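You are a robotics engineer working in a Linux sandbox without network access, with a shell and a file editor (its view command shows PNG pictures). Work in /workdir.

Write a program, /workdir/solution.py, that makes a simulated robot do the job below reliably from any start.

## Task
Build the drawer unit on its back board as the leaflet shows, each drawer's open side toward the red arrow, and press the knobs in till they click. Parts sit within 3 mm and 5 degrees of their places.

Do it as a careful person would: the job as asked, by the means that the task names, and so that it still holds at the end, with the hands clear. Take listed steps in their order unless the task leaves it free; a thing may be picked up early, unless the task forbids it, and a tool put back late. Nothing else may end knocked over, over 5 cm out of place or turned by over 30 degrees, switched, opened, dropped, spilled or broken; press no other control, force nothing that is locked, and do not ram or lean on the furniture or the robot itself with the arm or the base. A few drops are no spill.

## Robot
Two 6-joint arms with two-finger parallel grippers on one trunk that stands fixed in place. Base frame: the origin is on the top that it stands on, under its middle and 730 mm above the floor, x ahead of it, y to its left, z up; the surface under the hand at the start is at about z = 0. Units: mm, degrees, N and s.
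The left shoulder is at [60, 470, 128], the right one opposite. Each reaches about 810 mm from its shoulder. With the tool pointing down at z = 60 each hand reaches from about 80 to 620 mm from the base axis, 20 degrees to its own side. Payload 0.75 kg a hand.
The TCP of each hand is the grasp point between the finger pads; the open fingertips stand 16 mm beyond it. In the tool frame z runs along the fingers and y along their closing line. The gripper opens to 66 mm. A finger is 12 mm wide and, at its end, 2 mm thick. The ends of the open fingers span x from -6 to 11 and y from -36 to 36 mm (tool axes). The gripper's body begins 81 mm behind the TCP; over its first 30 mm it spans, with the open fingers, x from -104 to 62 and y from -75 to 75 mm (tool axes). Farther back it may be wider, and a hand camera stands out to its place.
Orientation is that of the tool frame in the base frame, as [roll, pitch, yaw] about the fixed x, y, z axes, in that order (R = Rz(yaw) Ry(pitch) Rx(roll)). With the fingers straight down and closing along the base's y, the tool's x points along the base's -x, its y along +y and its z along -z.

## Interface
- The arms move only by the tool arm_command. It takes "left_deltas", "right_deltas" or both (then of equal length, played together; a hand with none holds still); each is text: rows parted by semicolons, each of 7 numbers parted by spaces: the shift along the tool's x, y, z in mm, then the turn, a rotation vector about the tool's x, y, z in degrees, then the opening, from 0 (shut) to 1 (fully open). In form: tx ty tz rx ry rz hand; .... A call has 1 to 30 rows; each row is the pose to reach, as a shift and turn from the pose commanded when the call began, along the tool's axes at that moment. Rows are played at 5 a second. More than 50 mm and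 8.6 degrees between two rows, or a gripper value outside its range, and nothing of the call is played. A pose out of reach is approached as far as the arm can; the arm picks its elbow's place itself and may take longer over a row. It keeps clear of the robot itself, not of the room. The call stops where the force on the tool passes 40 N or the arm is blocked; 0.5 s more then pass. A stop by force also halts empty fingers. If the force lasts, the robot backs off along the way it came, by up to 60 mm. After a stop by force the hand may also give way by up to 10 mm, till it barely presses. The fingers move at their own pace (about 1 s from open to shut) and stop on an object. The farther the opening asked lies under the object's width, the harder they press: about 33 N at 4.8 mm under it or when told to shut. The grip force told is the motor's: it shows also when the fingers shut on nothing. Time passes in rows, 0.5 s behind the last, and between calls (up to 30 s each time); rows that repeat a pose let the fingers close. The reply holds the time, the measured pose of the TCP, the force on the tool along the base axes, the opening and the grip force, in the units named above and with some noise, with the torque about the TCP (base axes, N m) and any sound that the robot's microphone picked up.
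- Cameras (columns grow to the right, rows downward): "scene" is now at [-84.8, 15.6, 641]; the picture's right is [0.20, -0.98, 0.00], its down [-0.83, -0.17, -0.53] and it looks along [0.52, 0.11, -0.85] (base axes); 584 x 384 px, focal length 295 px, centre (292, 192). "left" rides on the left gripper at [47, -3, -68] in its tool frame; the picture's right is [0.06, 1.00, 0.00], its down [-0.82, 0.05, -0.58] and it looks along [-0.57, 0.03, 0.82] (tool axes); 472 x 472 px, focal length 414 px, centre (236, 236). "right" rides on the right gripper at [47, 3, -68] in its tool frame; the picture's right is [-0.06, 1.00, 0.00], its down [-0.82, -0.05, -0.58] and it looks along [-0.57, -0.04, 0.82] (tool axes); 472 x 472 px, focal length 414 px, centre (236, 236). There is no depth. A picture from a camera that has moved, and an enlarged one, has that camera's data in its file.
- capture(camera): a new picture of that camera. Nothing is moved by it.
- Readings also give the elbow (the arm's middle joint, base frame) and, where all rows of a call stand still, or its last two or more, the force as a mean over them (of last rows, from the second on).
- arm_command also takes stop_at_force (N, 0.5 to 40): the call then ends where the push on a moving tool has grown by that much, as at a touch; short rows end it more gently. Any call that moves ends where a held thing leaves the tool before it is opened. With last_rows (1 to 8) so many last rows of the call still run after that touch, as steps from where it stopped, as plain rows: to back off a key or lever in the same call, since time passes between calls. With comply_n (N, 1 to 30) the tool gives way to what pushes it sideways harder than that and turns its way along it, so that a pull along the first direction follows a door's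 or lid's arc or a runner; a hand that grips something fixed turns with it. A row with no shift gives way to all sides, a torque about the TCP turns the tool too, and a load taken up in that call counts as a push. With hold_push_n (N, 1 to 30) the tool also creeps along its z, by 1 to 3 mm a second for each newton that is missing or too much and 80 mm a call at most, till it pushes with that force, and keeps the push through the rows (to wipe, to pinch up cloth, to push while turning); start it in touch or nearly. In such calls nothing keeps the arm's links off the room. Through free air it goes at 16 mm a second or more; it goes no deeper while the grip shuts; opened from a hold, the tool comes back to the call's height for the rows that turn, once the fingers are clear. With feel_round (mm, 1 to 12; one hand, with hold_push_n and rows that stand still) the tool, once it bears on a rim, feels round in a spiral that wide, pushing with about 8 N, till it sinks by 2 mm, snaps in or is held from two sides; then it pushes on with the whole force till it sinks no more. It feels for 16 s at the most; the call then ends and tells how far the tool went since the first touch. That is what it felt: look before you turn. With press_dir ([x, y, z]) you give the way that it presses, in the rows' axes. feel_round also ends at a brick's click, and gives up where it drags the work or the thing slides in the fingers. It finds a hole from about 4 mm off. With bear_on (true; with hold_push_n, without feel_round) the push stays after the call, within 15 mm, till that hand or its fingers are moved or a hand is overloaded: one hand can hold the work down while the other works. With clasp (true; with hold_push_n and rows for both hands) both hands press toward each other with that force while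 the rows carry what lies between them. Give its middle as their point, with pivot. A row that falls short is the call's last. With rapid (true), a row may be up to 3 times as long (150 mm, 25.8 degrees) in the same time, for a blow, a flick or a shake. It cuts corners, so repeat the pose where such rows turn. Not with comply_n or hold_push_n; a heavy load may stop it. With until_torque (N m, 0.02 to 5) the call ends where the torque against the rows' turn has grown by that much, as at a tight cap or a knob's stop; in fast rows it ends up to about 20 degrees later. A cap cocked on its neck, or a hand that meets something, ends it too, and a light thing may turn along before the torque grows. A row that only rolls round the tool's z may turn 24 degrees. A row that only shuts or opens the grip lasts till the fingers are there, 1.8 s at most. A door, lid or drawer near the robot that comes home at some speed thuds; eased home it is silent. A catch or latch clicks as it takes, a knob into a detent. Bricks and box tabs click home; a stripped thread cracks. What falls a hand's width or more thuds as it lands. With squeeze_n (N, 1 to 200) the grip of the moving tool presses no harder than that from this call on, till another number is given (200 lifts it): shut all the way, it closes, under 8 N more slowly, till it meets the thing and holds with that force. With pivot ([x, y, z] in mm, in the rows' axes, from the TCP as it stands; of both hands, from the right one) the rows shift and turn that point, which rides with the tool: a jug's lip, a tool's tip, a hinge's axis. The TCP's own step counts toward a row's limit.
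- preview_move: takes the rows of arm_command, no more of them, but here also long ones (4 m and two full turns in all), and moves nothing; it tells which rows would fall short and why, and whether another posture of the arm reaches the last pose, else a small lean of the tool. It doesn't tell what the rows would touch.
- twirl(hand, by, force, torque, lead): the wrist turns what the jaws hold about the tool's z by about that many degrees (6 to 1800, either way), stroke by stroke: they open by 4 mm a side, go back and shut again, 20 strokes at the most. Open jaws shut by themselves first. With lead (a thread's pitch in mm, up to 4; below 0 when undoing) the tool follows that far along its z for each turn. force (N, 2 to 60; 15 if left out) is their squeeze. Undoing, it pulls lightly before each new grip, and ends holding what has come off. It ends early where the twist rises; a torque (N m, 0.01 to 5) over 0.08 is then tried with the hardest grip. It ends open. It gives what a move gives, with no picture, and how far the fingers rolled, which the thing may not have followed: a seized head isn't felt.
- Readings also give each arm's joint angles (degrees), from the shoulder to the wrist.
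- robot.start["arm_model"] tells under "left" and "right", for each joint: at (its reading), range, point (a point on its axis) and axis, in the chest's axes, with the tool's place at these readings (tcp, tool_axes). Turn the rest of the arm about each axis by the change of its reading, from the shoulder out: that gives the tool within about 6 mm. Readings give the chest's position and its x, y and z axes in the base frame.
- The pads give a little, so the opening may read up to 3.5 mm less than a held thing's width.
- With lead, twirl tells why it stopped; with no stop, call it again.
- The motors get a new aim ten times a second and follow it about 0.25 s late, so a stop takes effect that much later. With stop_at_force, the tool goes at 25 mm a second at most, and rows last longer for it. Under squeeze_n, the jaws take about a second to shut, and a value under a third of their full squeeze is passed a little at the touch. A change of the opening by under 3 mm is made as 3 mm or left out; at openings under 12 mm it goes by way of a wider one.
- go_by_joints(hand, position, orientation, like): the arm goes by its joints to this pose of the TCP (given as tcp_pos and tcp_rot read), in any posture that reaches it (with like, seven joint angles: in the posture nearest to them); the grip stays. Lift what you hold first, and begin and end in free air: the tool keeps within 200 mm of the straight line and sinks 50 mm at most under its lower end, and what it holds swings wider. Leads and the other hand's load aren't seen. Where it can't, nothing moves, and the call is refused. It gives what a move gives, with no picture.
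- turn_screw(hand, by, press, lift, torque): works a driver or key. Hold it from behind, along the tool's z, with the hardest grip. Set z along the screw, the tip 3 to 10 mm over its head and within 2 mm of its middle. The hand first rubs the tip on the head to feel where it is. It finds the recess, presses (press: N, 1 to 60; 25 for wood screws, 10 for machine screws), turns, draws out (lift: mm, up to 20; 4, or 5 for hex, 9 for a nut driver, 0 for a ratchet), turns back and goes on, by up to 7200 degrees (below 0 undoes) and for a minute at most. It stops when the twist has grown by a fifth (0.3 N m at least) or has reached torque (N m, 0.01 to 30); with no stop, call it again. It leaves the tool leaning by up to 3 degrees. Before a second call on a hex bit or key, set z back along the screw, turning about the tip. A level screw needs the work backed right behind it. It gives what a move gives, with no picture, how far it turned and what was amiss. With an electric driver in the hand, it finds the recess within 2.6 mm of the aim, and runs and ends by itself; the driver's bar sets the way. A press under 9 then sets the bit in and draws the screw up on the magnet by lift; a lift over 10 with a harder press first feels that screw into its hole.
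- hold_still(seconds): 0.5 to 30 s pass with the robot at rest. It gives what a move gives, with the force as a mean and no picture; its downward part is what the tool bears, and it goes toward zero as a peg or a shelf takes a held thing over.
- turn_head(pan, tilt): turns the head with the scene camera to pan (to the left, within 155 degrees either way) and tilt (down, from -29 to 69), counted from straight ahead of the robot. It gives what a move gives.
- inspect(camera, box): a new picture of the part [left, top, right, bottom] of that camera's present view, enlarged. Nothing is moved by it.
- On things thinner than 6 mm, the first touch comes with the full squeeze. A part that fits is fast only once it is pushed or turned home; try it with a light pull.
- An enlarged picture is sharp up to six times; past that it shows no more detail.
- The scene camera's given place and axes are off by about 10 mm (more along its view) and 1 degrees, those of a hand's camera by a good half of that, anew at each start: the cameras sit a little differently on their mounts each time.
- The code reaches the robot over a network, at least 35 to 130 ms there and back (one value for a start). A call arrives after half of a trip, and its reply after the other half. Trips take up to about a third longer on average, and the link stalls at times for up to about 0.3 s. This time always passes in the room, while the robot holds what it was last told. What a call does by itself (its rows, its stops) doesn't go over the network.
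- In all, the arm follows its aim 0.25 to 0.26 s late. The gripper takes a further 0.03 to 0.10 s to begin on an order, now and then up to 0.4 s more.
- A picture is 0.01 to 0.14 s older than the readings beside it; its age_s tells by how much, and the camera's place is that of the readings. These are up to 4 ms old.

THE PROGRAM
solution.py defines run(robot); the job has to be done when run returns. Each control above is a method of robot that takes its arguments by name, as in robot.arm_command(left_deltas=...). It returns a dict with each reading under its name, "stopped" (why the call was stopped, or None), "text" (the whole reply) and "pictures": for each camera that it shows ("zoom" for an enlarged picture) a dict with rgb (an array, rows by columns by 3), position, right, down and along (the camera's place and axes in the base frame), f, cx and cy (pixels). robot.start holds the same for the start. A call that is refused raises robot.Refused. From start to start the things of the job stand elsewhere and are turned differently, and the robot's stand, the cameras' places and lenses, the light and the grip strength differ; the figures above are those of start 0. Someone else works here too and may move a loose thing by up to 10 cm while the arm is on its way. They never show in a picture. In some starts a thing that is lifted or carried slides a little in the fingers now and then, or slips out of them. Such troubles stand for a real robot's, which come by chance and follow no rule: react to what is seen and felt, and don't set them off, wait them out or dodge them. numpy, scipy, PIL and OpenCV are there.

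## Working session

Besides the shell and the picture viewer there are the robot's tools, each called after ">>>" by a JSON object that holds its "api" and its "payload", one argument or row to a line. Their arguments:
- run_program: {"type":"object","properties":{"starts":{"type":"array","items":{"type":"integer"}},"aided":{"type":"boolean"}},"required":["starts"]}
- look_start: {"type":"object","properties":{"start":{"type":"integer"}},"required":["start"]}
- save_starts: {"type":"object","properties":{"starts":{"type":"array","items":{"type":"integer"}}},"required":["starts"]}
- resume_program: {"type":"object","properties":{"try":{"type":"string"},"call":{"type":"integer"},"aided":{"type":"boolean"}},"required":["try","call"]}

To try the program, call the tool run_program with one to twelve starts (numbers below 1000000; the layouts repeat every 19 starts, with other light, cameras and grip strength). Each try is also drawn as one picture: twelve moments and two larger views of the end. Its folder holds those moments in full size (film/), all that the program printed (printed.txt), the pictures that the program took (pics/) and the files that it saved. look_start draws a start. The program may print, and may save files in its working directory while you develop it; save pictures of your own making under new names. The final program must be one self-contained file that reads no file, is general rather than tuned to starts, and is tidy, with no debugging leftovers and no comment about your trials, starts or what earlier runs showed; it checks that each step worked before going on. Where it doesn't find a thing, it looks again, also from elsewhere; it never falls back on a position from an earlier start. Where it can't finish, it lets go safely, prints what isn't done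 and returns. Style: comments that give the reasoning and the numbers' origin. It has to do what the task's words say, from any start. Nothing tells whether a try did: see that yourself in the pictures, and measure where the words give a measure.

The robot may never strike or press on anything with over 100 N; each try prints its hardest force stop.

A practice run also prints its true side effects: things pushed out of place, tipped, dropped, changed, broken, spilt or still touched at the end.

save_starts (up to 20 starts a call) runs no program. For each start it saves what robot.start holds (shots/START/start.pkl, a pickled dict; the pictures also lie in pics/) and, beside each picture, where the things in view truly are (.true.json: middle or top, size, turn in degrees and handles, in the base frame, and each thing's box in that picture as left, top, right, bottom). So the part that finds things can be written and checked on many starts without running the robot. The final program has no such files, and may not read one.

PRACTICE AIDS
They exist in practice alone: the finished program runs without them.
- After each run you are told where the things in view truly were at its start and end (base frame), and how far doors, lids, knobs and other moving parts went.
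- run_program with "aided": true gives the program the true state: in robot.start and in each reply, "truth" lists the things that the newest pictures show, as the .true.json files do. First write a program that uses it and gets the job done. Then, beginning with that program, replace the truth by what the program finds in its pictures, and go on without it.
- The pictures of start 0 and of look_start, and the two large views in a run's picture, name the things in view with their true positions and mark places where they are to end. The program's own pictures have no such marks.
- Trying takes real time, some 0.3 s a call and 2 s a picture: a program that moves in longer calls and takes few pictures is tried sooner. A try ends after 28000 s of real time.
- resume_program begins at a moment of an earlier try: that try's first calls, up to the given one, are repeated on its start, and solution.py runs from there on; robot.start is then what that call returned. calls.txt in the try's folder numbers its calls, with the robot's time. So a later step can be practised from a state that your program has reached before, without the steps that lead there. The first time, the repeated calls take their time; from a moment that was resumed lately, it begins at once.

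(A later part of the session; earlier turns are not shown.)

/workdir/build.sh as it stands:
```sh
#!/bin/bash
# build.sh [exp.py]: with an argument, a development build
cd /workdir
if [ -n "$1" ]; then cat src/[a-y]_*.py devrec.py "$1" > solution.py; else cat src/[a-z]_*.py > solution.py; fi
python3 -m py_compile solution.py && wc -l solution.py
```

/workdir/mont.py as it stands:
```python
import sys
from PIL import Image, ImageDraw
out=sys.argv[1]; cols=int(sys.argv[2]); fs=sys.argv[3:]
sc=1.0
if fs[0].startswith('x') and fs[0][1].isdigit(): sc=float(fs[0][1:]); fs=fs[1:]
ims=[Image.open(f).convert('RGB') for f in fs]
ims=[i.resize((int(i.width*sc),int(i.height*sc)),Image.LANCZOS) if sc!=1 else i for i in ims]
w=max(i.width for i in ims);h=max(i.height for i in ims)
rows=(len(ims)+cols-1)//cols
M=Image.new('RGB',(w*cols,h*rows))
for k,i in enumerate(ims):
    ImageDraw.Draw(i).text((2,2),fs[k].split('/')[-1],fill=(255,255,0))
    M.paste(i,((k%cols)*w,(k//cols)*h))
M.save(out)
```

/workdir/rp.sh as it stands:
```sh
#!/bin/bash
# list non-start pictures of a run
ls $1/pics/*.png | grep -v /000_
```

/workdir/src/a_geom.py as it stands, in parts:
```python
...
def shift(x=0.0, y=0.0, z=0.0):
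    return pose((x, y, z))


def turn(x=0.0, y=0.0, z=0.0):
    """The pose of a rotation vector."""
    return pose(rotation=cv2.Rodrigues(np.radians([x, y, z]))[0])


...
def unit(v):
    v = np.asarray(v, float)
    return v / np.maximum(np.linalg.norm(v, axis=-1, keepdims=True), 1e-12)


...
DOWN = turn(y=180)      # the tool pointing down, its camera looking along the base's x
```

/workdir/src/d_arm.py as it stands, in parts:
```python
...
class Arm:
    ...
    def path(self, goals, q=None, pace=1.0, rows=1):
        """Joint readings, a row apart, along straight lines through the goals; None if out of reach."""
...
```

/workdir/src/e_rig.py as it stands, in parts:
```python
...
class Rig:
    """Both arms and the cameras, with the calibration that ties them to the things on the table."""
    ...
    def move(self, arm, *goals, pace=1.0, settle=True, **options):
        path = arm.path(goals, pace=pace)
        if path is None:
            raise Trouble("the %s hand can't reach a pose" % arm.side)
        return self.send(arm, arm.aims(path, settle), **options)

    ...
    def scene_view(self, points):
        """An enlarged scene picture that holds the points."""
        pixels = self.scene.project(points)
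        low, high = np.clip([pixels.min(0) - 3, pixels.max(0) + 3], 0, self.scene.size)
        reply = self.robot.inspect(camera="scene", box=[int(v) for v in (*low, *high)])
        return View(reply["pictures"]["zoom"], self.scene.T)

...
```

>>> {"api": "run_program", "payload": {
  "starts": [0,1,2,4,6,7,10,12,14,16],
  "aided": true
}}

```text
start 0: the program ran to its end; ended at 14 s after 14 calls; force stops 0; side effects: none; picture: runs/012_start0/film.png
truly, at the start (base frame, mm): grooved back board middle [241.0, 149.0, 9.0], turned -15.0 degrees; short divider middle [207.0, 385.0, 46.0], turned -90.0 degrees; short divider middle [248.0, 385.0, 46.0], turned -90.0 degrees; long divider middle [289.0, 385.0, 46.0], turned -90.0 degrees; cross board middle [330.0, 385.0, 50.0], turned -90.0 degrees; cross board middle [371.0, 385.0, 50.0], turned -90.0 degrees; side board middle [412.0, 385.0, 50.0], turned -90.0 degrees; side board middle [453.0, 385.0, 50.0], turned -90.0 degrees; pale drawer middle [155.0, -26.0, 44.0], turned -102.0 degrees; dark drawer middle [170.0, -136.0, 44.0], turned -119.0 degrees; pale drawer middle [301.0, -169.0, 44.0], turned -86.0 degrees; dark drawer middle [274.0, -24.0, 44.0], turned -114.0 degrees; pale drawer middle [434.0, 46.0, 44.0], turned -83.0 degrees; dark drawer middle [425.0, -52.0, 44.0], turned -55.0 degrees; brass knob middle [210.0, -215.0, 23.0], turned 90.0 degrees; brass knob middle [220.0, -264.0, 9.0], turned 30.0 degrees
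truly, at the end (base frame, mm): grooved back board middle [241.0, 149.0, 9.0], turned -15.0 degrees; short divider middle [207.0, 385.0, 46.0], turned -90.0 degrees; short divider middle [248.0, 385.0, 46.0], turned -90.0 degrees; long divider middle [289.0, 385.0, 46.0], turned -90.0 degrees; cross board middle [330.0, 385.0, 50.0], turned -90.0 degrees; cross board middle [371.0, 385.0, 50.0], turned -90.0 degrees; side board middle [412.0, 385.0, 50.0], turned -90.0 degrees; side board middle [453.0, 385.0, 50.0], turned -90.0 degrees; pale drawer middle [155.0, -26.0, 44.0], turned -102.0 degrees; dark drawer middle [170.0, -136.0, 44.0], turned -119.0 degrees; pale drawer middle [301.0, -169.0, 44.0], turned -86.0 degrees; dark drawer middle [274.0, -24.0, 44.0], turned -114.0 degrees; pale drawer middle [434.0, 46.0, 44.0], turned -83.0 degrees; dark drawer middle [425.0, -52.0, 44.0], turned -55.0 degrees; brass knob middle [210.0, -215.0, 23.0], turned 90.0 degrees; brass knob middle [220.0, -264.0, 9.0], turned 30.0 degrees
real 19 sim 14 calls 14

start 1: the program ran to its end; ended at 15 s after 14 calls; force stops 0; side effects: none; picture: runs/012_start1/film.png
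truly, at the start (base frame, mm): grooved back board middle [235.0, 129.0, 9.0], turned -173.0 degrees; short divider middle [207.0, 385.0, 46.0], turned -90.0 degrees; short divider middle [248.0, 385.0, 46.0], turned -90.0 degrees; long divider middle [289.0, 385.0, 46.0], turned -90.0 degrees; cross board middle [330.0, 385.0, 50.0], turned -90.0 degrees; cross board middle [371.0, 385.0, 50.0], turned -90.0 degrees; side board middle [412.0, 385.0, 50.0], turned -90.0 degrees; side board middle [453.0, 385.0, 50.0], turned -90.0 degrees; pale drawer middle [212.0, -47.0, 44.0], turned -94.0 degrees; dark drawer middle [135.0, -109.0, 44.0], turned -101.0 degrees; pale drawer middle [262.0, -151.0, 44.0], turned -121.0 degrees; dark drawer middle [300.0, -35.0, 44.0], turned -55.0 degrees; pale drawer middle [435.0, 23.0, 44.0], turned -76.0 degrees; dark drawer middle [463.0, -159.0, 44.0], turned -96.0 degrees; brass knob middle [169.0, -244.0, 9.0], turned -54.0 degrees; brass knob middle [165.0, -281.0, 9.0], turned 92.0 degrees
truly, at the end (base frame, mm): grooved back board middle [235.0, 129.0, 9.0], turned -173.0 degrees; short divider middle [207.0, 385.0, 46.0], turned -90.0 degrees; short divider middle [248.0, 385.0, 46.0], turned -90.0 degrees; long divider middle [289.0, 385.0, 46.0], turned -90.0 degrees; cross board middle [330.0, 385.0, 50.0], turned -90.0 degrees; cross board middle [371.0, 385.0, 50.0], turned -90.0 degrees; side board middle [412.0, 385.0, 50.0], turned -90.0 degrees; side board middle [453.0, 385.0, 50.0], turned -90.0 degrees; pale drawer middle [212.0, -47.0, 44.0], turned -94.0 degrees; dark drawer middle [135.0, -109.0, 44.0], turned -101.0 degrees; pale drawer middle [262.0, -151.0, 44.0], turned -121.0 degrees; dark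 drawer middle [300.0, -35.0, 44.0], turned -55.0 degrees; pale drawer middle [435.0, 23.0, 44.0], turned -76.0 degrees; dark drawer middle [463.0, -159.0, 44.0], turned -96.0 degrees; brass knob middle [169.0, -244.0, 9.0], turned -54.0 degrees; brass knob middle [165.0, -281.0, 9.0], turned 92.0 degrees
real 17 sim 15 calls 14

start 2: the program ran to its end; ended at 15 s after 14 calls; force stops 0; side effects: none; picture: runs/012_start2/film.png
truly, at the start (base frame, mm): grooved back board middle [252.0, 99.0, 9.0], turned -87.0 degrees; short divider middle [207.0, 335.0, 46.0], turned -90.0 degrees; short divider middle [248.0, 335.0, 46.0], turned -90.0 degrees; long divider middle [289.0, 335.0, 46.0], turned -90.0 degrees; cross board middle [330.0, 335.0, 50.0], turned -90.0 degrees; cross board middle [371.0, 335.0, 50.0], turned -90.0 degrees; side board middle [412.0, 335.0, 50.0], turned -90.0 degrees; side board middle [453.0, 335.0, 50.0], turned -90.0 degrees; pale drawer middle [121.0, -76.0, 44.0], turned 32.0 degrees; dark drawer middle [212.0, -161.0, 44.0], turned -76.0 degrees; pale drawer middle [335.0, -203.0, 44.0], turned -83.0 degrees; dark drawer middle [318.0, -110.0, 44.0], turned -90.0 degrees; pale drawer middle [420.0, 6.0, 44.0], turned -89.0 degrees; dark drawer middle [420.0, -93.0, 44.0], turned -115.0 degrees; brass knob middle [210.0, -265.0, 23.0], turned 90.0 degrees; brass knob middle [207.0, -336.0, 9.0], turned -4.0 degrees
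truly, at the end (base frame, mm): grooved back board middle [252.0, 99.0, 9.0], turned -87.0 degrees; short divider middle [207.0, 335.0, 46.0], turned -90.0 degrees; short divider middle [248.0, 335.0, 46.0], turned -90.0 degrees; long divider middle [289.0, 335.0, 46.0], turned -90.0 degrees; cross board middle [330.0, 335.0, 50.0], turned -90.0 degrees; cross board middle [371.0, 335.0, 50.0], turned -90.0 degrees; side board middle [412.0, 335.0, 50.0], turned -90.0 degrees; side board middle [453.0, 335.0, 50.0], turned -90.0 degrees; pale drawer middle [121.0, -76.0, 44.0], turned 32.0 degrees; dark drawer middle [212.0, -161.0, 44.0], turned -76.0 degrees; pale drawer middle [335.0, -203.0, 44.0], turned -83.0 degrees; dark drawer middle [318.0, -110.0, 44.0], turned -90.0 degrees; pale drawer middle [420.0, 6.0, 44.0], turned -89.0 degrees; dark drawer middle [420.0, -93.0, 44.0], turned -115.0 degrees; brass knob middle [210.0, -265.0, 23.0], turned 90.0 degrees; brass knob middle [207.0, -336.0, 9.0], turned -4.0 degrees
real 17 sim 14 calls 14

start 4: the program ran to its end; ended at 14 s after 14 calls; force stops 0; side effects: none; picture: runs/012_start4/film.png
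truly, at the start (base frame, mm): grooved back board middle [295.0, 89.0, 9.0], turned -173.0 degrees; short divider middle [207.0, 335.0, 46.0], turned -90.0 degrees; short divider middle [248.0, 335.0, 46.0], turned -90.0 degrees; long divider middle [289.0, 335.0, 46.0], turned -90.0 degrees; cross board middle [330.0, 335.0, 50.0], turned -90.0 degrees; cross board middle [371.0, 335.0, 50.0], turned -90.0 degrees; side board middle [412.0, 335.0, 50.0], turned -90.0 degrees; side board middle [453.0, 335.0, 50.0], turned -90.0 degrees; pale drawer middle [121.0, -80.0, 44.0], turned -117.0 degrees; dark drawer middle [175.0, -204.0, 44.0], turned -93.0 degrees; pale drawer middle [322.0, -219.0, 44.0], turned -85.0 degrees; dark drawer middle [298.0, -89.0, 44.0], turned -64.0 degrees; pale drawer middle [406.0, -75.0, 44.0], turned -94.0 degrees; dark drawer middle [407.0, -178.0, 44.0], turned -97.0 degrees; brass knob middle [210.0, -265.0, 23.0], turned 90.0 degrees; brass knob middle [152.0, -302.0, 9.0], turned 153.0 degrees
truly, at the end (base frame, mm): grooved back board middle [295.0, 89.0, 9.0], turned -173.0 degrees; short divider middle [207.0, 335.0, 46.0], turned -90.0 degrees; short divider middle [248.0, 335.0, 46.0], turned -90.0 degrees; long divider middle [289.0, 335.0, 46.0], turned -90.0 degrees; cross board middle [330.0, 335.0, 50.0], turned -90.0 degrees; cross board middle [371.0, 335.0, 50.0], turned -90.0 degrees; side board middle [412.0, 335.0, 50.0], turned -90.0 degrees; side board middle [453.0, 335.0, 50.0], turned -90.0 degrees; pale drawer middle [121.0, -80.0, 44.0], turned -117.0 degrees; dark drawer middle [175.0, -204.0, 44.0], turned -93.0 degrees; pale drawer middle [322.0, -219.0, 44.0], turned -85.0 degrees; dark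 drawer middle [298.0, -89.0, 44.0], turned -64.0 degrees; pale drawer middle [406.0, -75.0, 44.0], turned -94.0 degrees; dark drawer middle [407.0, -178.0, 44.0], turned -97.0 degrees; brass knob middle [210.0, -265.0, 23.0], turned 90.0 degrees; brass knob middle [152.0, -302.0, 9.0], turned 153.0 degrees
real 17 sim 14 calls 14

start 6: the program ran to its end; ended at 14 s after 14 calls; force stops 0; side effects: none; picture: runs/012_start6/film.png
truly, at the start (base frame, mm): grooved back board middle [281.0, 117.0, 9.0], turned -4.0 degrees; short divider middle [207.0, 335.0, 46.0], turned -90.0 degrees; short divider middle [248.0, 335.0, 46.0], turned -90.0 degrees; long divider middle [289.0, 335.0, 46.0], turned -90.0 degrees; cross board middle [330.0, 335.0, 50.0], turned -90.0 degrees; cross board middle [371.0, 335.0, 50.0], turned -90.0 degrees; side board middle [412.0, 335.0, 50.0], turned -90.0 degrees; side board middle [453.0, 335.0, 50.0], turned -90.0 degrees; pale drawer middle [203.0, -82.0, 44.0], turned -76.0 degrees; dark drawer middle [112.0, -100.0, 44.0], turned -99.0 degrees; pale drawer middle [322.0, -188.0, 44.0], turned -76.0 degrees; dark drawer middle [307.0, -38.0, 44.0], turned -99.0 degrees; pale drawer middle [417.0, -43.0, 44.0], turned 51.0 degrees; dark drawer middle [529.0, -135.0, 44.0], turned -107.0 degrees; brass knob middle [173.0, -293.0, 9.0], turned 68.0 degrees; brass knob middle [178.0, -336.0, 9.0], turned 175.0 degrees
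truly, at the end (base frame, mm): grooved back board middle [281.0, 117.0, 9.0], turned -4.0 degrees; short divider middle [207.0, 335.0, 46.0], turned -90.0 degrees; short divider middle [248.0, 335.0, 46.0], turned -90.0 degrees; long divider middle [289.0, 335.0, 46.0], turned -90.0 degrees; cross board middle [330.0, 335.0, 50.0], turned -90.0 degrees; cross board middle [371.0, 335.0, 50.0], turned -90.0 degrees; side board middle [412.0, 335.0, 50.0], turned -90.0 degrees; side board middle [453.0, 335.0, 50.0], turned -90.0 degrees; pale drawer middle [203.0, -82.0, 44.0], turned -76.0 degrees; dark drawer middle [112.0, -100.0, 44.0], turned -99.0 degrees; pale drawer middle [322.0, -188.0, 44.0], turned -76.0 degrees; dark drawer middle [307.0, -38.0, 44.0], turned -99.0 degrees; pale drawer middle [417.0, -43.0, 44.0], turned 51.0 degrees; dark drawer middle [529.0, -135.0, 44.0], turned -107.0 degrees; brass knob middle [173.0, -293.0, 9.0], turned 68.0 degrees; brass knob middle [178.0, -336.0, 9.0], turned 175.0 degrees
real 17 sim 14 calls 14

start 7: the program ran to its end; ended at 14 s after 14 calls; force stops 0; side effects: none; picture: runs/012_start7/film.png
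truly, at the start (base frame, mm): grooved back board middle [318.0, 129.0, 9.0], turned -93.0 degrees; short divider middle [207.0, 385.0, 46.0], turned -90.0 degrees; short divider middle [248.0, 385.0, 46.0], turned -90.0 degrees; long divider middle [289.0, 385.0, 46.0], turned -90.0 degrees; cross board middle [330.0, 385.0, 50.0], turned -90.0 degrees; cross board middle [371.0, 385.0, 50.0], turned -90.0 degrees; side board middle [412.0, 385.0, 50.0], turned -90.0 degrees; side board middle [453.0, 385.0, 50.0], turned -90.0 degrees; pale drawer middle [168.0, 64.0, 44.0], turned -94.0 degrees; dark drawer middle [176.0, -92.0, 44.0], turned -109.0 degrees; pale drawer middle [335.0, -156.0, 44.0], turned 59.0 degrees; dark drawer middle [269.0, -58.0, 44.0], turned -113.0 degrees; pale drawer middle [375.0, -54.0, 44.0], turned -105.0 degrees; dark drawer middle [469.0, -148.0, 44.0], turned -92.0 degrees; brass knob middle [210.0, -215.0, 23.0], turned 90.0 degrees; brass knob middle [215.0, -290.0, 9.0], turned -114.0 degrees
truly, at the end (base frame, mm): grooved back board middle [318.0, 129.0, 9.0], turned -93.0 degrees; short divider middle [207.0, 385.0, 46.0], turned -90.0 degrees; short divider middle [248.0, 385.0, 46.0], turned -90.0 degrees; long divider middle [289.0, 385.0, 46.0], turned -90.0 degrees; cross board middle [330.0, 385.0, 50.0], turned -90.0 degrees; cross board middle [371.0, 385.0, 50.0], turned -90.0 degrees; side board middle [412.0, 385.0, 50.0], turned -90.0 degrees; side board middle [453.0, 385.0, 50.0], turned -90.0 degrees; pale drawer middle [168.0, 64.0, 44.0], turned -94.0 degrees; dark drawer middle [176.0, -92.0, 44.0], turned -109.0 degrees; pale drawer middle [335.0, -156.0, 44.0], turned 59.0 degrees; dark drawer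 middle [269.0, -58.0, 44.0], turned -113.0 degrees; pale drawer middle [375.0, -54.0, 44.0], turned -105.0 degrees; dark drawer middle [469.0, -148.0, 44.0], turned -92.0 degrees; brass knob middle [210.0, -215.0, 23.0], turned 90.0 degrees; brass knob middle [215.0, -290.0, 9.0], turned -114.0 degrees
real 17 sim 14 calls 14

start 10: the program ran to its end; ended at 13 s after 14 calls; force stops 0; side effects: none; picture: runs/012_start10/film.png
truly, at the start (base frame, mm): grooved back board middle [222.0, 91.0, 9.0], turned -12.0 degrees; short divider middle [207.0, 335.0, 46.0], turned -90.0 degrees; short divider middle [248.0, 335.0, 46.0], turned -90.0 degrees; long divider middle [289.0, 335.0, 46.0], turned -90.0 degrees; cross board middle [330.0, 335.0, 50.0], turned -90.0 degrees; cross board middle [371.0, 335.0, 50.0], turned -90.0 degrees; side board middle [412.0, 335.0, 50.0], turned -90.0 degrees; side board middle [453.0, 335.0, 50.0], turned -90.0 degrees; pale drawer middle [160.0, -81.0, 44.0], turned -83.0 degrees; dark drawer middle [139.0, -199.0, 44.0], turned -103.0 degrees; pale drawer middle [226.0, -191.0, 44.0], turned -59.0 degrees; dark drawer middle [290.0, -96.0, 44.0], turned -120.0 degrees; pale drawer middle [395.0, -81.0, 44.0], turned -81.0 degrees; dark drawer middle [415.0, -180.0, 44.0], turned -99.0 degrees; brass knob middle [210.0, -265.0, 23.0], turned 90.0 degrees; brass knob middle [218.0, -306.0, 9.0], turned 46.0 degrees
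truly, at the end (base frame, mm): grooved back board middle [222.0, 91.0, 9.0], turned -12.0 degrees; short divider middle [207.0, 335.0, 46.0], turned -90.0 degrees; short divider middle [248.0, 335.0, 46.0], turned -90.0 degrees; long divider middle [289.0, 335.0, 46.0], turned -90.0 degrees; cross board middle [330.0, 335.0, 50.0], turned -90.0 degrees; cross board middle [371.0, 335.0, 50.0], turned -90.0 degrees; side board middle [412.0, 335.0, 50.0], turned -90.0 degrees; side board middle [453.0, 335.0, 50.0], turned -90.0 degrees; pale drawer middle [160.0, -81.0, 44.0], turned -83.0 degrees; dark drawer middle [139.0, -199.0, 44.0], turned -103.0 degrees; pale drawer middle [226.0, -191.0, 44.0], turned -59.0 degrees; dark drawer middle [290.0, -96.0, 44.0], turned -120.0 degrees; pale drawer middle [395.0, -81.0, 44.0], turned -81.0 degrees; dark drawer middle [415.0, -180.0, 44.0], turned -99.0 degrees; brass knob middle [210.0, -265.0, 23.0], turned 90.0 degrees; brass knob middle [218.0, -306.0, 9.0], turned 46.0 degrees
real 18 sim 13 calls 14

start 12: the program ran to its end; ended at 10 s after 13 calls; force stops 0; side effects: none; picture: runs/012_start12/film.png
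truly, at the start (base frame, mm): grooved back board middle [270.0, 236.0, 9.0], turned 149.0 degrees; short divider middle [207.0, 485.0, 46.0], turned -90.0 degrees; short divider middle [248.0, 485.0, 46.0], turned -90.0 degrees; long divider middle [289.0, 485.0, 46.0], turned -90.0 degrees; cross board middle [330.0, 485.0, 50.0], turned -90.0 degrees; cross board middle [371.0, 485.0, 50.0], turned -90.0 degrees; side board middle [412.0, 485.0, 50.0], turned -90.0 degrees; side board middle [453.0, 485.0, 50.0], turned -90.0 degrees; pale drawer middle [30.0, 166.0, 44.0], turned -55.0 degrees; dark drawer middle [151.0, -21.0, 44.0], turned -79.0 degrees; pale drawer middle [304.0, -44.0, 44.0], turned -82.0 degrees; dark drawer middle [274.0, 39.0, 44.0], turned -85.0 degrees; pale drawer middle [389.0, 32.0, 44.0], turned -93.0 degrees; dark drawer middle [399.0, -59.0, 44.0], turned -93.0 degrees; brass knob middle [210.0, -115.0, 23.0], turned 90.0 degrees; brass knob middle [198.0, -206.0, 9.0], turned 109.0 degrees
truly, at the end (base frame, mm): grooved back board middle [270.0, 236.0, 9.0], turned 149.0 degrees; short divider middle [207.0, 485.0, 46.0], turned -90.0 degrees; short divider middle [248.0, 485.0, 46.0], turned -90.0 degrees; long divider middle [289.0, 485.0, 46.0], turned -90.0 degrees; cross board middle [330.0, 485.0, 50.0], turned -90.0 degrees; cross board middle [371.0, 485.0, 50.0], turned -90.0 degrees; side board middle [412.0, 485.0, 50.0], turned -90.0 degrees; side board middle [453.0, 485.0, 50.0], turned -90.0 degrees; pale drawer middle [30.0, 166.0, 44.0], turned -55.0 degrees; dark drawer middle [151.0, -21.0, 44.0], turned -79.0 degrees; pale drawer middle [304.0, -44.0, 44.0], turned -82.0 degrees; dark drawer middle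 [274.0, 39.0, 44.0], turned -85.0 degrees; pale drawer middle [389.0, 32.0, 44.0], turned -93.0 degrees; dark drawer middle [399.0, -59.0, 44.0], turned -93.0 degrees; brass knob middle [210.0, -115.0, 23.0], turned 90.0 degrees; brass knob middle [198.0, -206.0, 9.0], turned 109.0 degrees
real 16 sim 9 calls 13

start 14: the program ran to its end; ended at 13 s after 14 calls; force stops 0; side effects: none; picture: runs/012_start14/film.png
truly, at the start (base frame, mm): grooved back board middle [186.0, 55.0, 9.0], turned 3.0 degrees; short divider middle [207.0, 335.0, 46.0], turned -90.0 degrees; short divider middle [248.0, 335.0, 46.0], turned -90.0 degrees; long divider middle [289.0, 335.0, 46.0], turned -90.0 degrees; cross board middle [330.0, 335.0, 50.0], turned -90.0 degrees; cross board middle [371.0, 335.0, 50.0], turned -90.0 degrees; side board middle [412.0, 335.0, 50.0], turned -90.0 degrees; side board middle [453.0, 335.0, 50.0], turned -90.0 degrees; pale drawer middle [215.0, -117.0, 44.0], turned -87.0 degrees; dark drawer middle [211.0, -207.0, 44.0], turned -84.0 degrees; pale drawer middle [307.0, -183.0, 44.0], turned -91.0 degrees; dark drawer middle [293.0, -100.0, 44.0], turned -73.0 degrees; pale drawer middle [383.0, -40.0, 44.0], turned -117.0 degrees; dark drawer middle [375.0, -175.0, 44.0], turned -89.0 degrees; brass knob middle [173.0, -281.0, 9.0], turned -132.0 degrees; brass knob middle [168.0, -322.0, 9.0], turned -7.0 degrees
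truly, at the end (base frame, mm): grooved back board middle [186.0, 55.0, 9.0], turned 3.0 degrees; short divider middle [207.0, 335.0, 46.0], turned -90.0 degrees; short divider middle [248.0, 335.0, 46.0], turned -90.0 degrees; long divider middle [289.0, 335.0, 46.0], turned -90.0 degrees; cross board middle [330.0, 335.0, 50.0], turned -90.0 degrees; cross board middle [371.0, 335.0, 50.0], turned -90.0 degrees; side board middle [412.0, 335.0, 50.0], turned -90.0 degrees; side board middle [453.0, 335.0, 50.0], turned -90.0 degrees; pale drawer middle [215.0, -117.0, 44.0], turned -87.0 degrees; dark drawer middle [211.0, -207.0, 44.0], turned -84.0 degrees; pale drawer middle [307.0, -183.0, 44.0], turned -91.0 degrees; dark drawer middle [293.0, -100.0, 44.0], turned -73.0 degrees; pale drawer middle [383.0, -40.0, 44.0], turned -117.0 degrees; dark drawer middle [375.0, -175.0, 44.0], turned -89.0 degrees; brass knob middle [173.0, -281.0, 9.0], turned -132.0 degrees; brass knob middle [168.0, -322.0, 9.0], turned -7.0 degrees
real 18 sim 13 calls 14

start 16: the program ran to its end; ended at 14 s after 14 calls; force stops 0; side effects: none; picture: runs/012_start16/film.png
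truly, at the start (base frame, mm): grooved back board middle [311.0, 40.0, 9.0], turned -87.0 degrees; short divider middle [207.0, 285.0, 46.0], turned -90.0 degrees; short divider middle [248.0, 285.0, 46.0], turned -90.0 degrees; long divider middle [289.0, 285.0, 46.0], turned -90.0 degrees; cross board middle [330.0, 285.0, 50.0], turned -90.0 degrees; cross board middle [371.0, 285.0, 50.0], turned -90.0 degrees; side board middle [412.0, 285.0, 50.0], turned -90.0 degrees; side board middle [453.0, 285.0, 50.0], turned -90.0 degrees; pale drawer middle [136.0, -147.0, 44.0], turned -117.0 degrees; dark drawer middle [240.0, -246.0, 44.0], turned -89.0 degrees; pale drawer middle [321.0, -264.0, 44.0], turned -79.0 degrees; dark drawer middle [327.0, -134.0, 44.0], turned -65.0 degrees; pale drawer middle [446.0, -140.0, 44.0], turned -90.0 degrees; dark drawer middle [521.0, -228.0, 44.0], turned 180.0 degrees; brass knob middle [210.0, -315.0, 23.0], turned 90.0 degrees; brass knob middle [169.0, -365.0, 9.0], turned 123.0 degrees
truly, at the end (base frame, mm): grooved back board middle [311.0, 40.0, 9.0], turned -87.0 degrees; short divider middle [207.0, 285.0, 46.0], turned -90.0 degrees; short divider middle [248.0, 285.0, 46.0], turned -90.0 degrees; long divider middle [289.0, 285.0, 46.0], turned -90.0 degrees; cross board middle [330.0, 285.0, 50.0], turned -90.0 degrees; cross board middle [371.0, 285.0, 50.0], turned -90.0 degrees; side board middle [412.0, 285.0, 50.0], turned -90.0 degrees; side board middle [453.0, 285.0, 50.0], turned -90.0 degrees; pale drawer middle [136.0, -147.0, 44.0], turned -117.0 degrees; dark drawer middle [240.0, -246.0, 44.0], turned -89.0 degrees; pale drawer middle [321.0, -264.0, 44.0], turned -79.0 degrees; dark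 drawer middle [327.0, -134.0, 44.0], turned -65.0 degrees; pale drawer middle [446.0, -140.0, 44.0], turned -90.0 degrees; dark drawer middle [521.0, -228.0, 44.0], turned 180.0 degrees; brass knob middle [210.0, -315.0, 23.0], turned 90.0 degrees; brass knob middle [169.0, -365.0, 9.0], turned 123.0 degrees
real 16 sim 13 calls 14
```

```bash
cd /workdir; sed -n 50,75p tmp/top.txt; ls -la --time-style=full-iso runs/012*/start.pkl | cut -c40-
```

```text
top - 15:46:15 up 51 min,  0 users,  load average: 0.00, 0.01, 0.04
MiB Mem :   3984.7 total,   3374.2 free,    532.7 used,    296.2 buff/cache     
    1 root      10 -10   70140  16916   9988 S   0.0   0.4   0:08.22 process_a+
    2 root      20   0       0      0      0 S   0.0   0.0   0:00.00 kthreadd
    3 root      20   0       0      0      0 S   0.0   0.0   0:00.00 pool_work+
    4 root       0 -20       0      0      0 I   0.0   0.0   0:00.00 kworker/R+
    5 root       0 -20       0      0      0 I   0.0   0.0   0:00.00 kworker/R+
top - 15:46:18 up 51 min,  0 users,  load average: 0.00, 0.01, 0.04
MiB Mem :   3984.7 total,   3358.4 free,    544.7 used,    300.1 buff/cache     
 2197 agent     20   0   19380  15644   8740 S   4.9   0.4   0:00.06 python3.13
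 2200 agent     20   0  430084 107924  54140 S   4.9   2.6   0:00.48 python3.13
    1 root      10 -10   70136  16912   9988 S   0.0   0.4   0:08.24 process_a+
    2 root      20   0       0      0      0 S   0.0   0.0   0:00.00 kthreadd
    3 root      20   0       0      0      0 S   0.0   0.0   0:00.00 pool_work+
top - 15:46:21 up 51 min,  0 users,  load average: 0.00, 0.01, 0.04
MiB Mem :   3984.7 total,   3350.8 free,    548.1 used,    304.3 buff/cache     
    1 root      10 -10   70204  16984   9988 S   0.0   0.4   0:08.27 process_a+
    2 root      20   0       0      0      0 S   0.0   0.0   0:00.00 kthreadd
    3 root      20   0       0      0      0 S   0.0   0.0   0:00.00 pool_work+
    4 root       0 -20       0      0      0 I   0.0   0.0   0:00.00 kworker/R+
    5 root       0 -20       0      0      0 I   0.0   0.0   0:00.00 kworker/R+
top - 15:46:24 up 51 min,  0 users,  load average: 0.00, 0.01, 0.04
MiB Mem :   3984.7 total,   3349.4 free,    548.2 used,    305.7 buff/cache     
 1476 root      20   0       0      0      0 I   4.9   0.0   0:02.65 kdamond.0
 2220 agent     20   0   19928  16200   8744 S   4.9   0.4   0:00.09 python3.13
 2226 agent     20   0  430088 108428  54540 S   4.9   2.7   0:00.52 python3.13
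2-26 15:46:30.086892903 +0000 runs/012_start0/start.pkl
2-26 15:47:09.488011395 +0000 runs/012_start1/start.pkl
2-26 15:46:28.727319684 +0000 runs/012_start10/start.pkl
2-26 15:46:28.515625872 +0000 runs/012_start12/start.pkl
2-26 15:46:30.109864492 +0000 runs/012_start14/start.pkl
2-26 15:47:08.214388991 +0000 runs/012_start16/start.pkl
2-26 15:46:49.149030177 +0000 runs/012_start2/start.pkl
2-26 15:46:51.445712700 +0000 runs/012_start4/start.pkl
2-26 15:46:53.158602898 +0000 runs/012_start6/start.pkl
2-26 15:46:49.539172544 +0000 runs/012_start7/start.pkl
```

```bash
cd /workdir
./rp.sh runs/012_start0; python3 mont.py tmp/m1.png 3 $(for s in 1 2 4 6 7 10 12 14 16; do ./rp.sh runs/012_start$s | sed -n 2p; done); python3 mont.py tmp/m2.png 3 $(for s in 1 6 16; do ./rp.sh runs/012_start$s | sed -n '3,4p;7p'; done)
```

```text
runs/012_start0/pics/003_scene.png
runs/012_start0/pics/004_zoom.png
runs/012_start0/pics/005_zoom.png
runs/012_start0/pics/006_zoom.png
runs/012_start0/pics/007_zoom.png
runs/012_start0/pics/008_zoom.png
runs/012_start0/pics/010_right.png
runs/012_start0/pics/013_right.png
runs/012_start0/pics/015_right.png
```

View /workdir/tmp/m1.png

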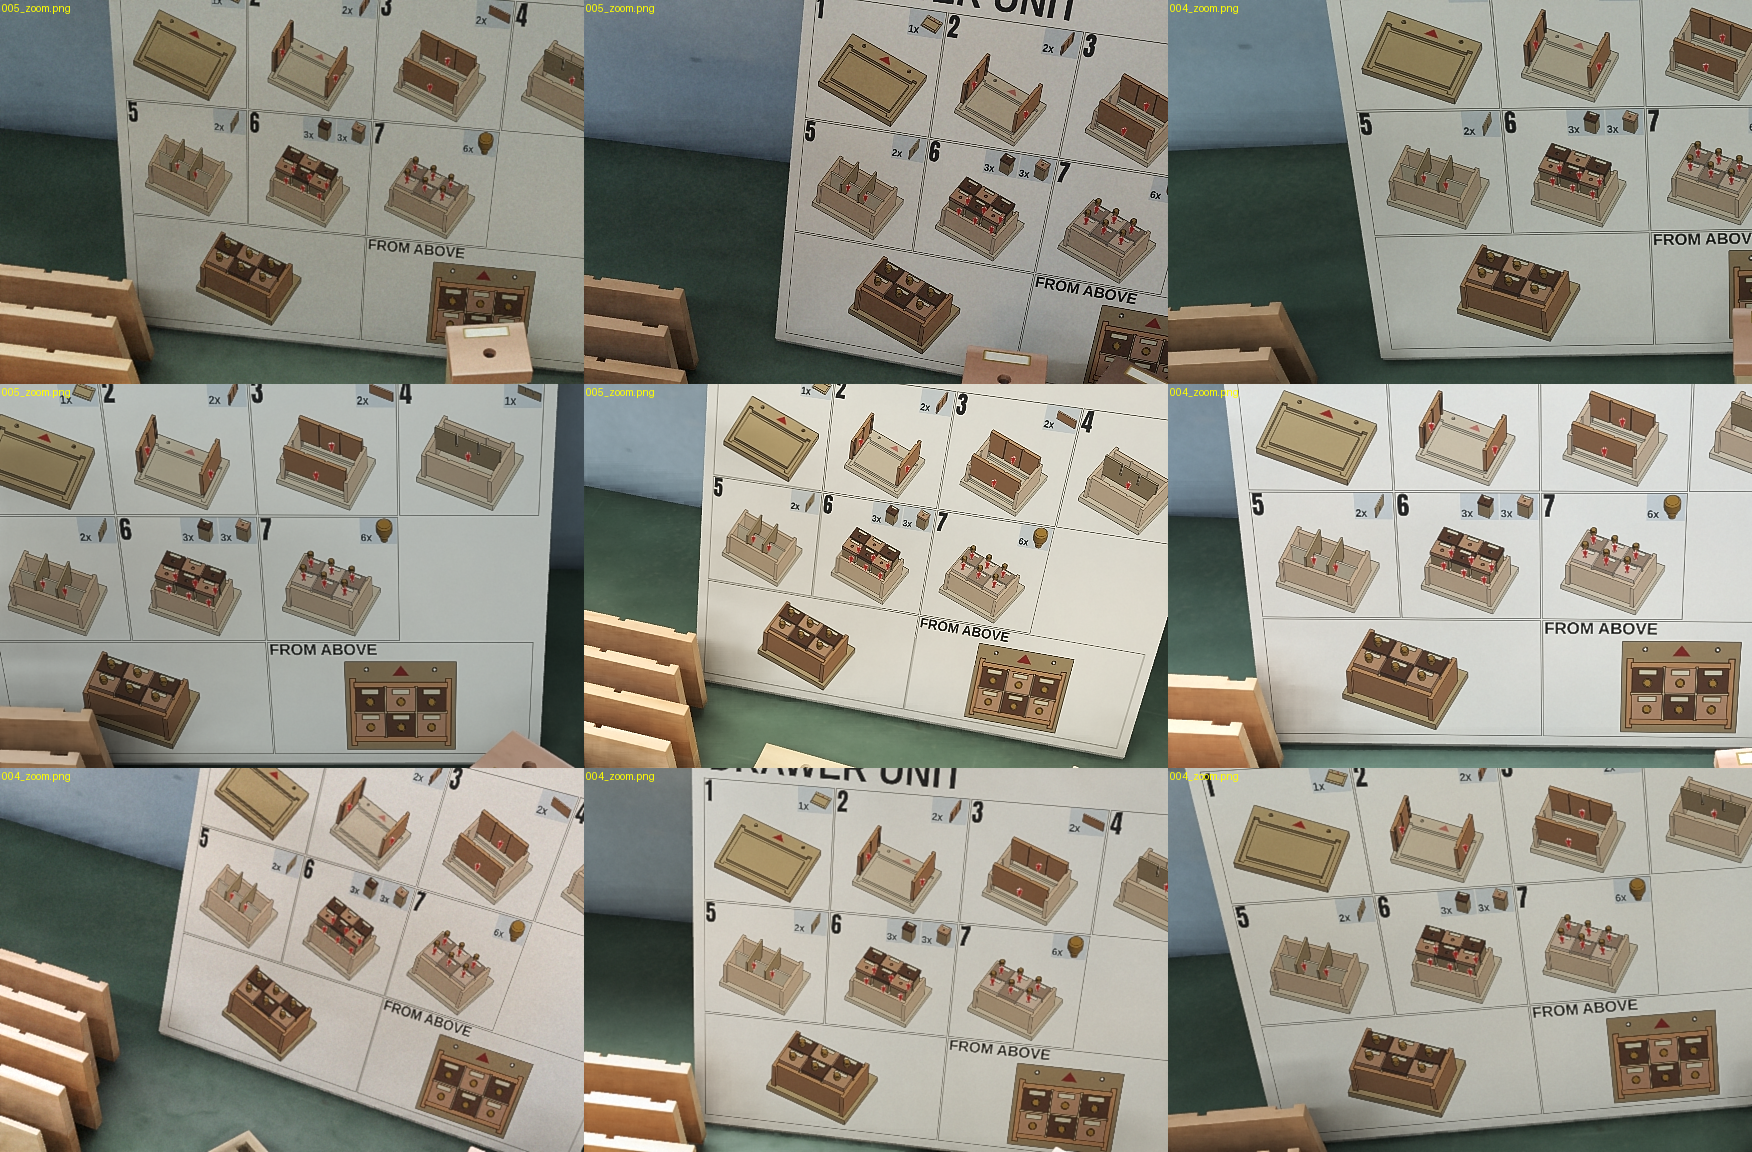

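View /workdir/tmp/m2.png

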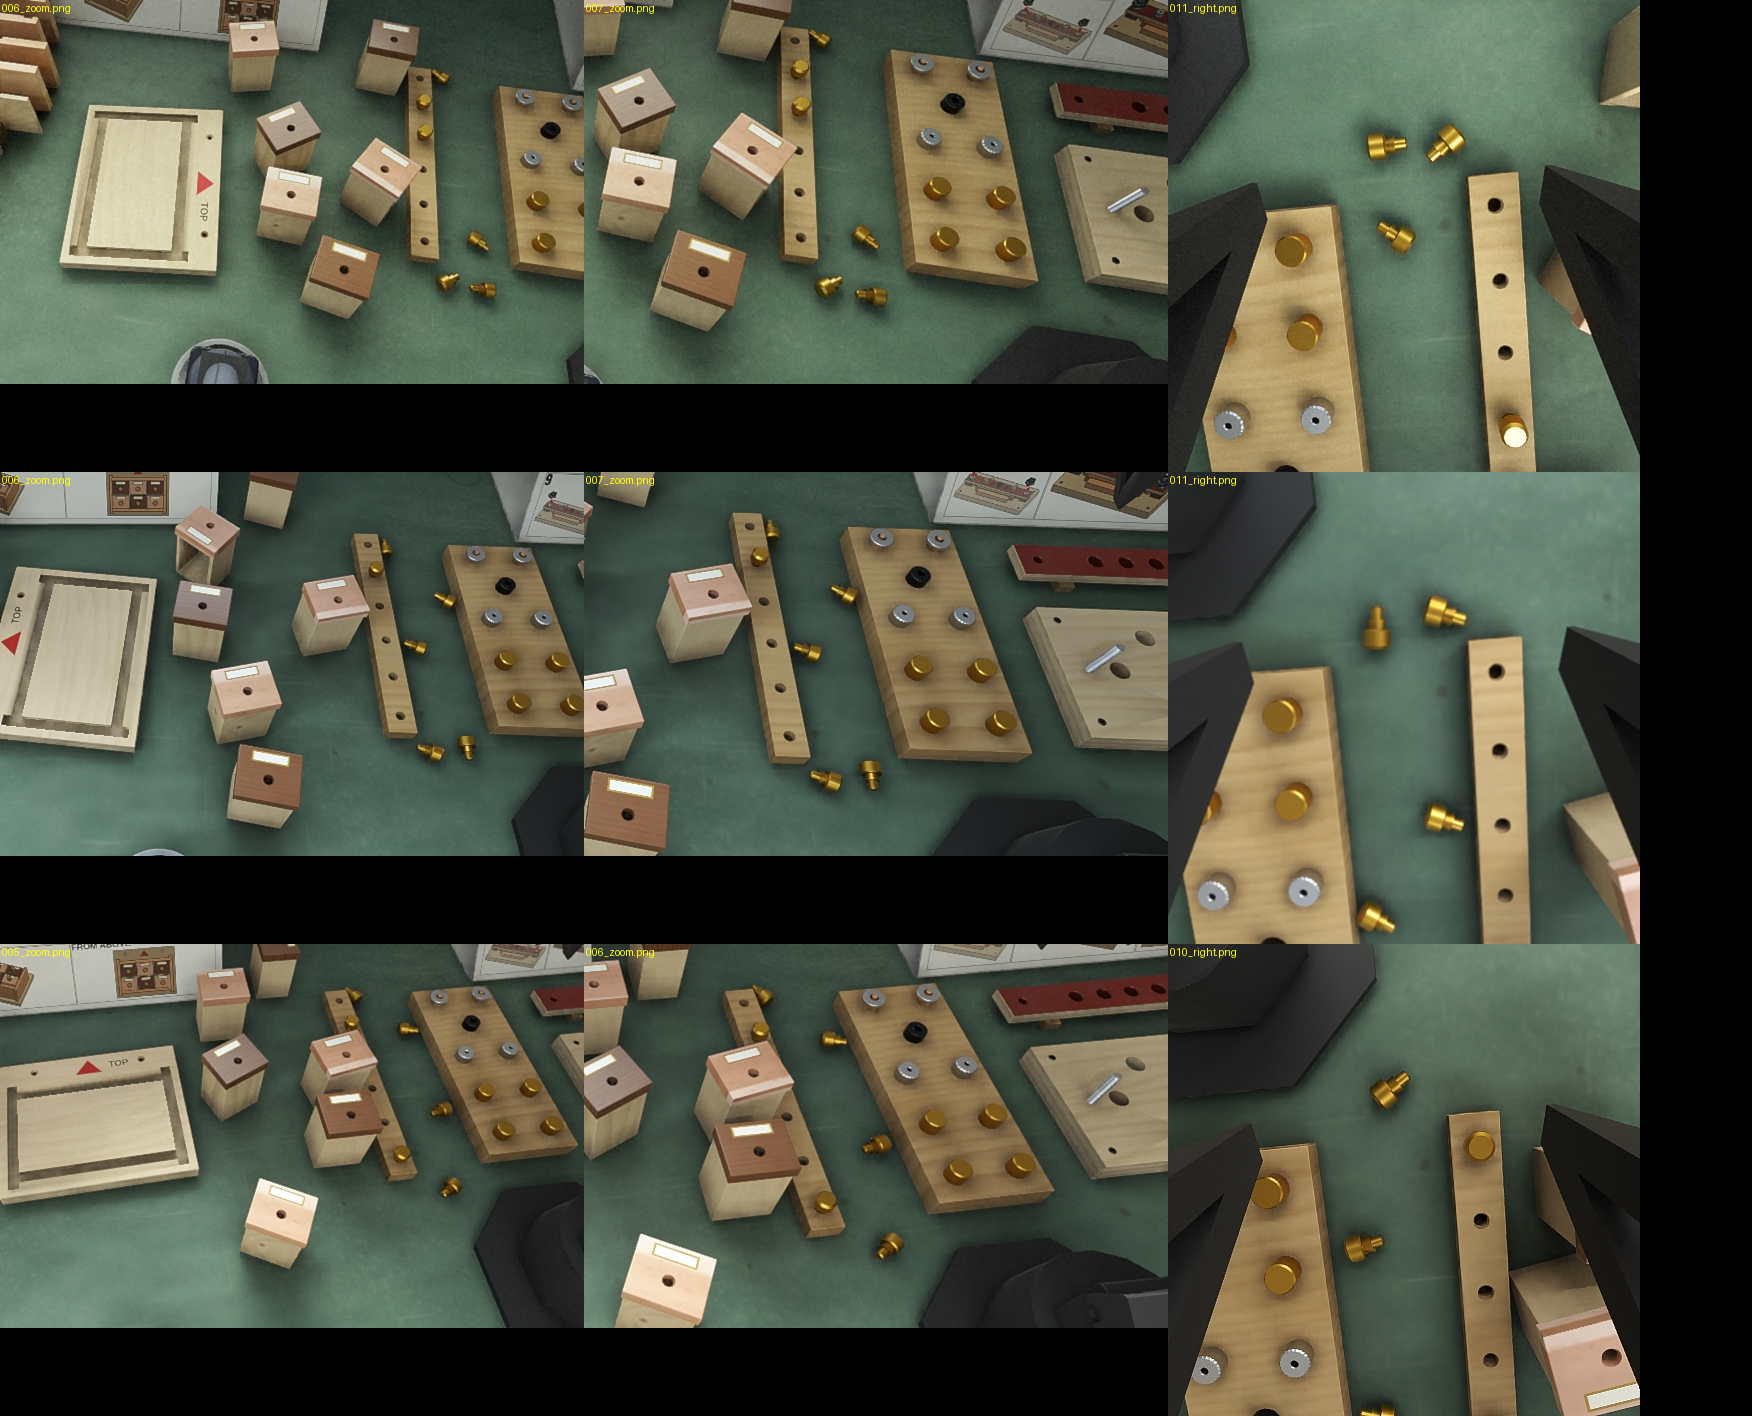

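```bash
cd /workdir && cat > exp.py <<'EOF'
def go(robot):
    rig=Rig(robot); L,R=rig.arms
    def look(arm,p,yaw,tilt,dist,half):
        Rm=turn(z=yaw)@DOWN@turn(y=tilt); cam=Rm@arm.mount; d=cam[:3,:3]@unit([0,-0.25,1])
        G=shift(*(np.array(p)-d*dist-cam[:3,3]))@Rm
        if G[2,3]<125 or arm.path([G]) is None: print('skip',G[:3,3]); return
        rig.move(arm,G); robot.capture(camera=arm.side)
        if half: robot.inspect(camera=arm.side,box=[236-half,max(0,133-half),236+half,max(0,133-half)+2*half])
    rig.move(L,shift(300,470,260)@DOWN,settle=False)
    D=(335,-156,44)
    look(R,(335,-156,50),130,-25,210,0); look(R,(335,-156,50),100,-20,210,0); look(R,(335,-156,50),60,-25,210,0)
    look(R,(176,-92,50),90,-30,210,0); look(R,(176,-92,50),50,-30,210,0)
    look(R,(215,-290,9),0,20,200,70); look(R,(210,-215,28),0,-10,220,70)
    rig.move(R,shift(300,-470,260)@DOWN,settle=False)
    for p in [(335,-156,44),(176,-92,44),(168,64,44)]:
        rig.scene_view(np.array(p)+np.array([[x,y,z] for x in(-40,40) for y in (-40,40) for z in (-44,44)]))
EOF
./build.sh exp.py
```

```text
720 solution.py
```

>>> {"api": "run_program", "payload": {
  "starts": [7],
  "aided": true
}}

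```text
start 7: the program ran to its end; ended at 27 s after 21 calls; force stops 0; side effects: none; picture: runs/013_start7/film.png
truly, at the start (base frame, mm): grooved back board middle [318.0, 129.0, 9.0], turned -93.0 degrees; short divider middle [207.0, 385.0, 46.0], turned -90.0 degrees; short divider middle [248.0, 385.0, 46.0], turned -90.0 degrees; long divider middle [289.0, 385.0, 46.0], turned -90.0 degrees; cross board middle [330.0, 385.0, 50.0], turned -90.0 degrees; cross board middle [371.0, 385.0, 50.0], turned -90.0 degrees; side board middle [412.0, 385.0, 50.0], turned -90.0 degrees; side board middle [453.0, 385.0, 50.0], turned -90.0 degrees; pale drawer middle [168.0, 64.0, 44.0], turned -94.0 degrees; dark drawer middle [176.0, -92.0, 44.0], turned -109.0 degrees; pale drawer middle [335.0, -156.0, 44.0], turned 59.0 degrees; dark drawer middle [269.0, -58.0, 44.0], turned -113.0 degrees; pale drawer middle [375.0, -54.0, 44.0], turned -105.0 degrees; dark drawer middle [469.0, -148.0, 44.0], turned -92.0 degrees; brass knob middle [210.0, -215.0, 23.0], turned 90.0 degrees; brass knob middle [215.0, -290.0, 9.0], turned -114.0 degrees
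truly, at the end (base frame, mm): grooved back board middle [318.0, 129.0, 9.0], turned -93.0 degrees; short divider middle [207.0, 385.0, 46.0], turned -90.0 degrees; short divider middle [248.0, 385.0, 46.0], turned -90.0 degrees; long divider middle [289.0, 385.0, 46.0], turned -90.0 degrees; cross board middle [330.0, 385.0, 50.0], turned -90.0 degrees; cross board middle [371.0, 385.0, 50.0], turned -90.0 degrees; side board middle [412.0, 385.0, 50.0], turned -90.0 degrees; side board middle [453.0, 385.0, 50.0], turned -90.0 degrees; pale drawer middle [168.0, 64.0, 44.0], turned -94.0 degrees; dark drawer middle [176.0, -92.0, 44.0], turned -109.0 degrees; pale drawer middle [335.0, -156.0, 44.0], turned 59.0 degrees; dark drawer middle [269.0, -58.0, 44.0], turned -113.0 degrees; pale drawer middle [375.0, -54.0, 44.0], turned -105.0 degrees; dark drawer middle [469.0, -148.0, 44.0], turned -92.0 degrees; brass knob middle [210.0, -215.0, 23.0], turned 90.0 degrees; brass knob middle [215.0, -290.0, 9.0], turned -114.0 degrees
real 35 sim 26 calls 21
```

```bash
cd /workdir; python3 mont.py tmp/m1.png 4 $(./rp.sh runs/013_start7)
```

```text
(no output)
```

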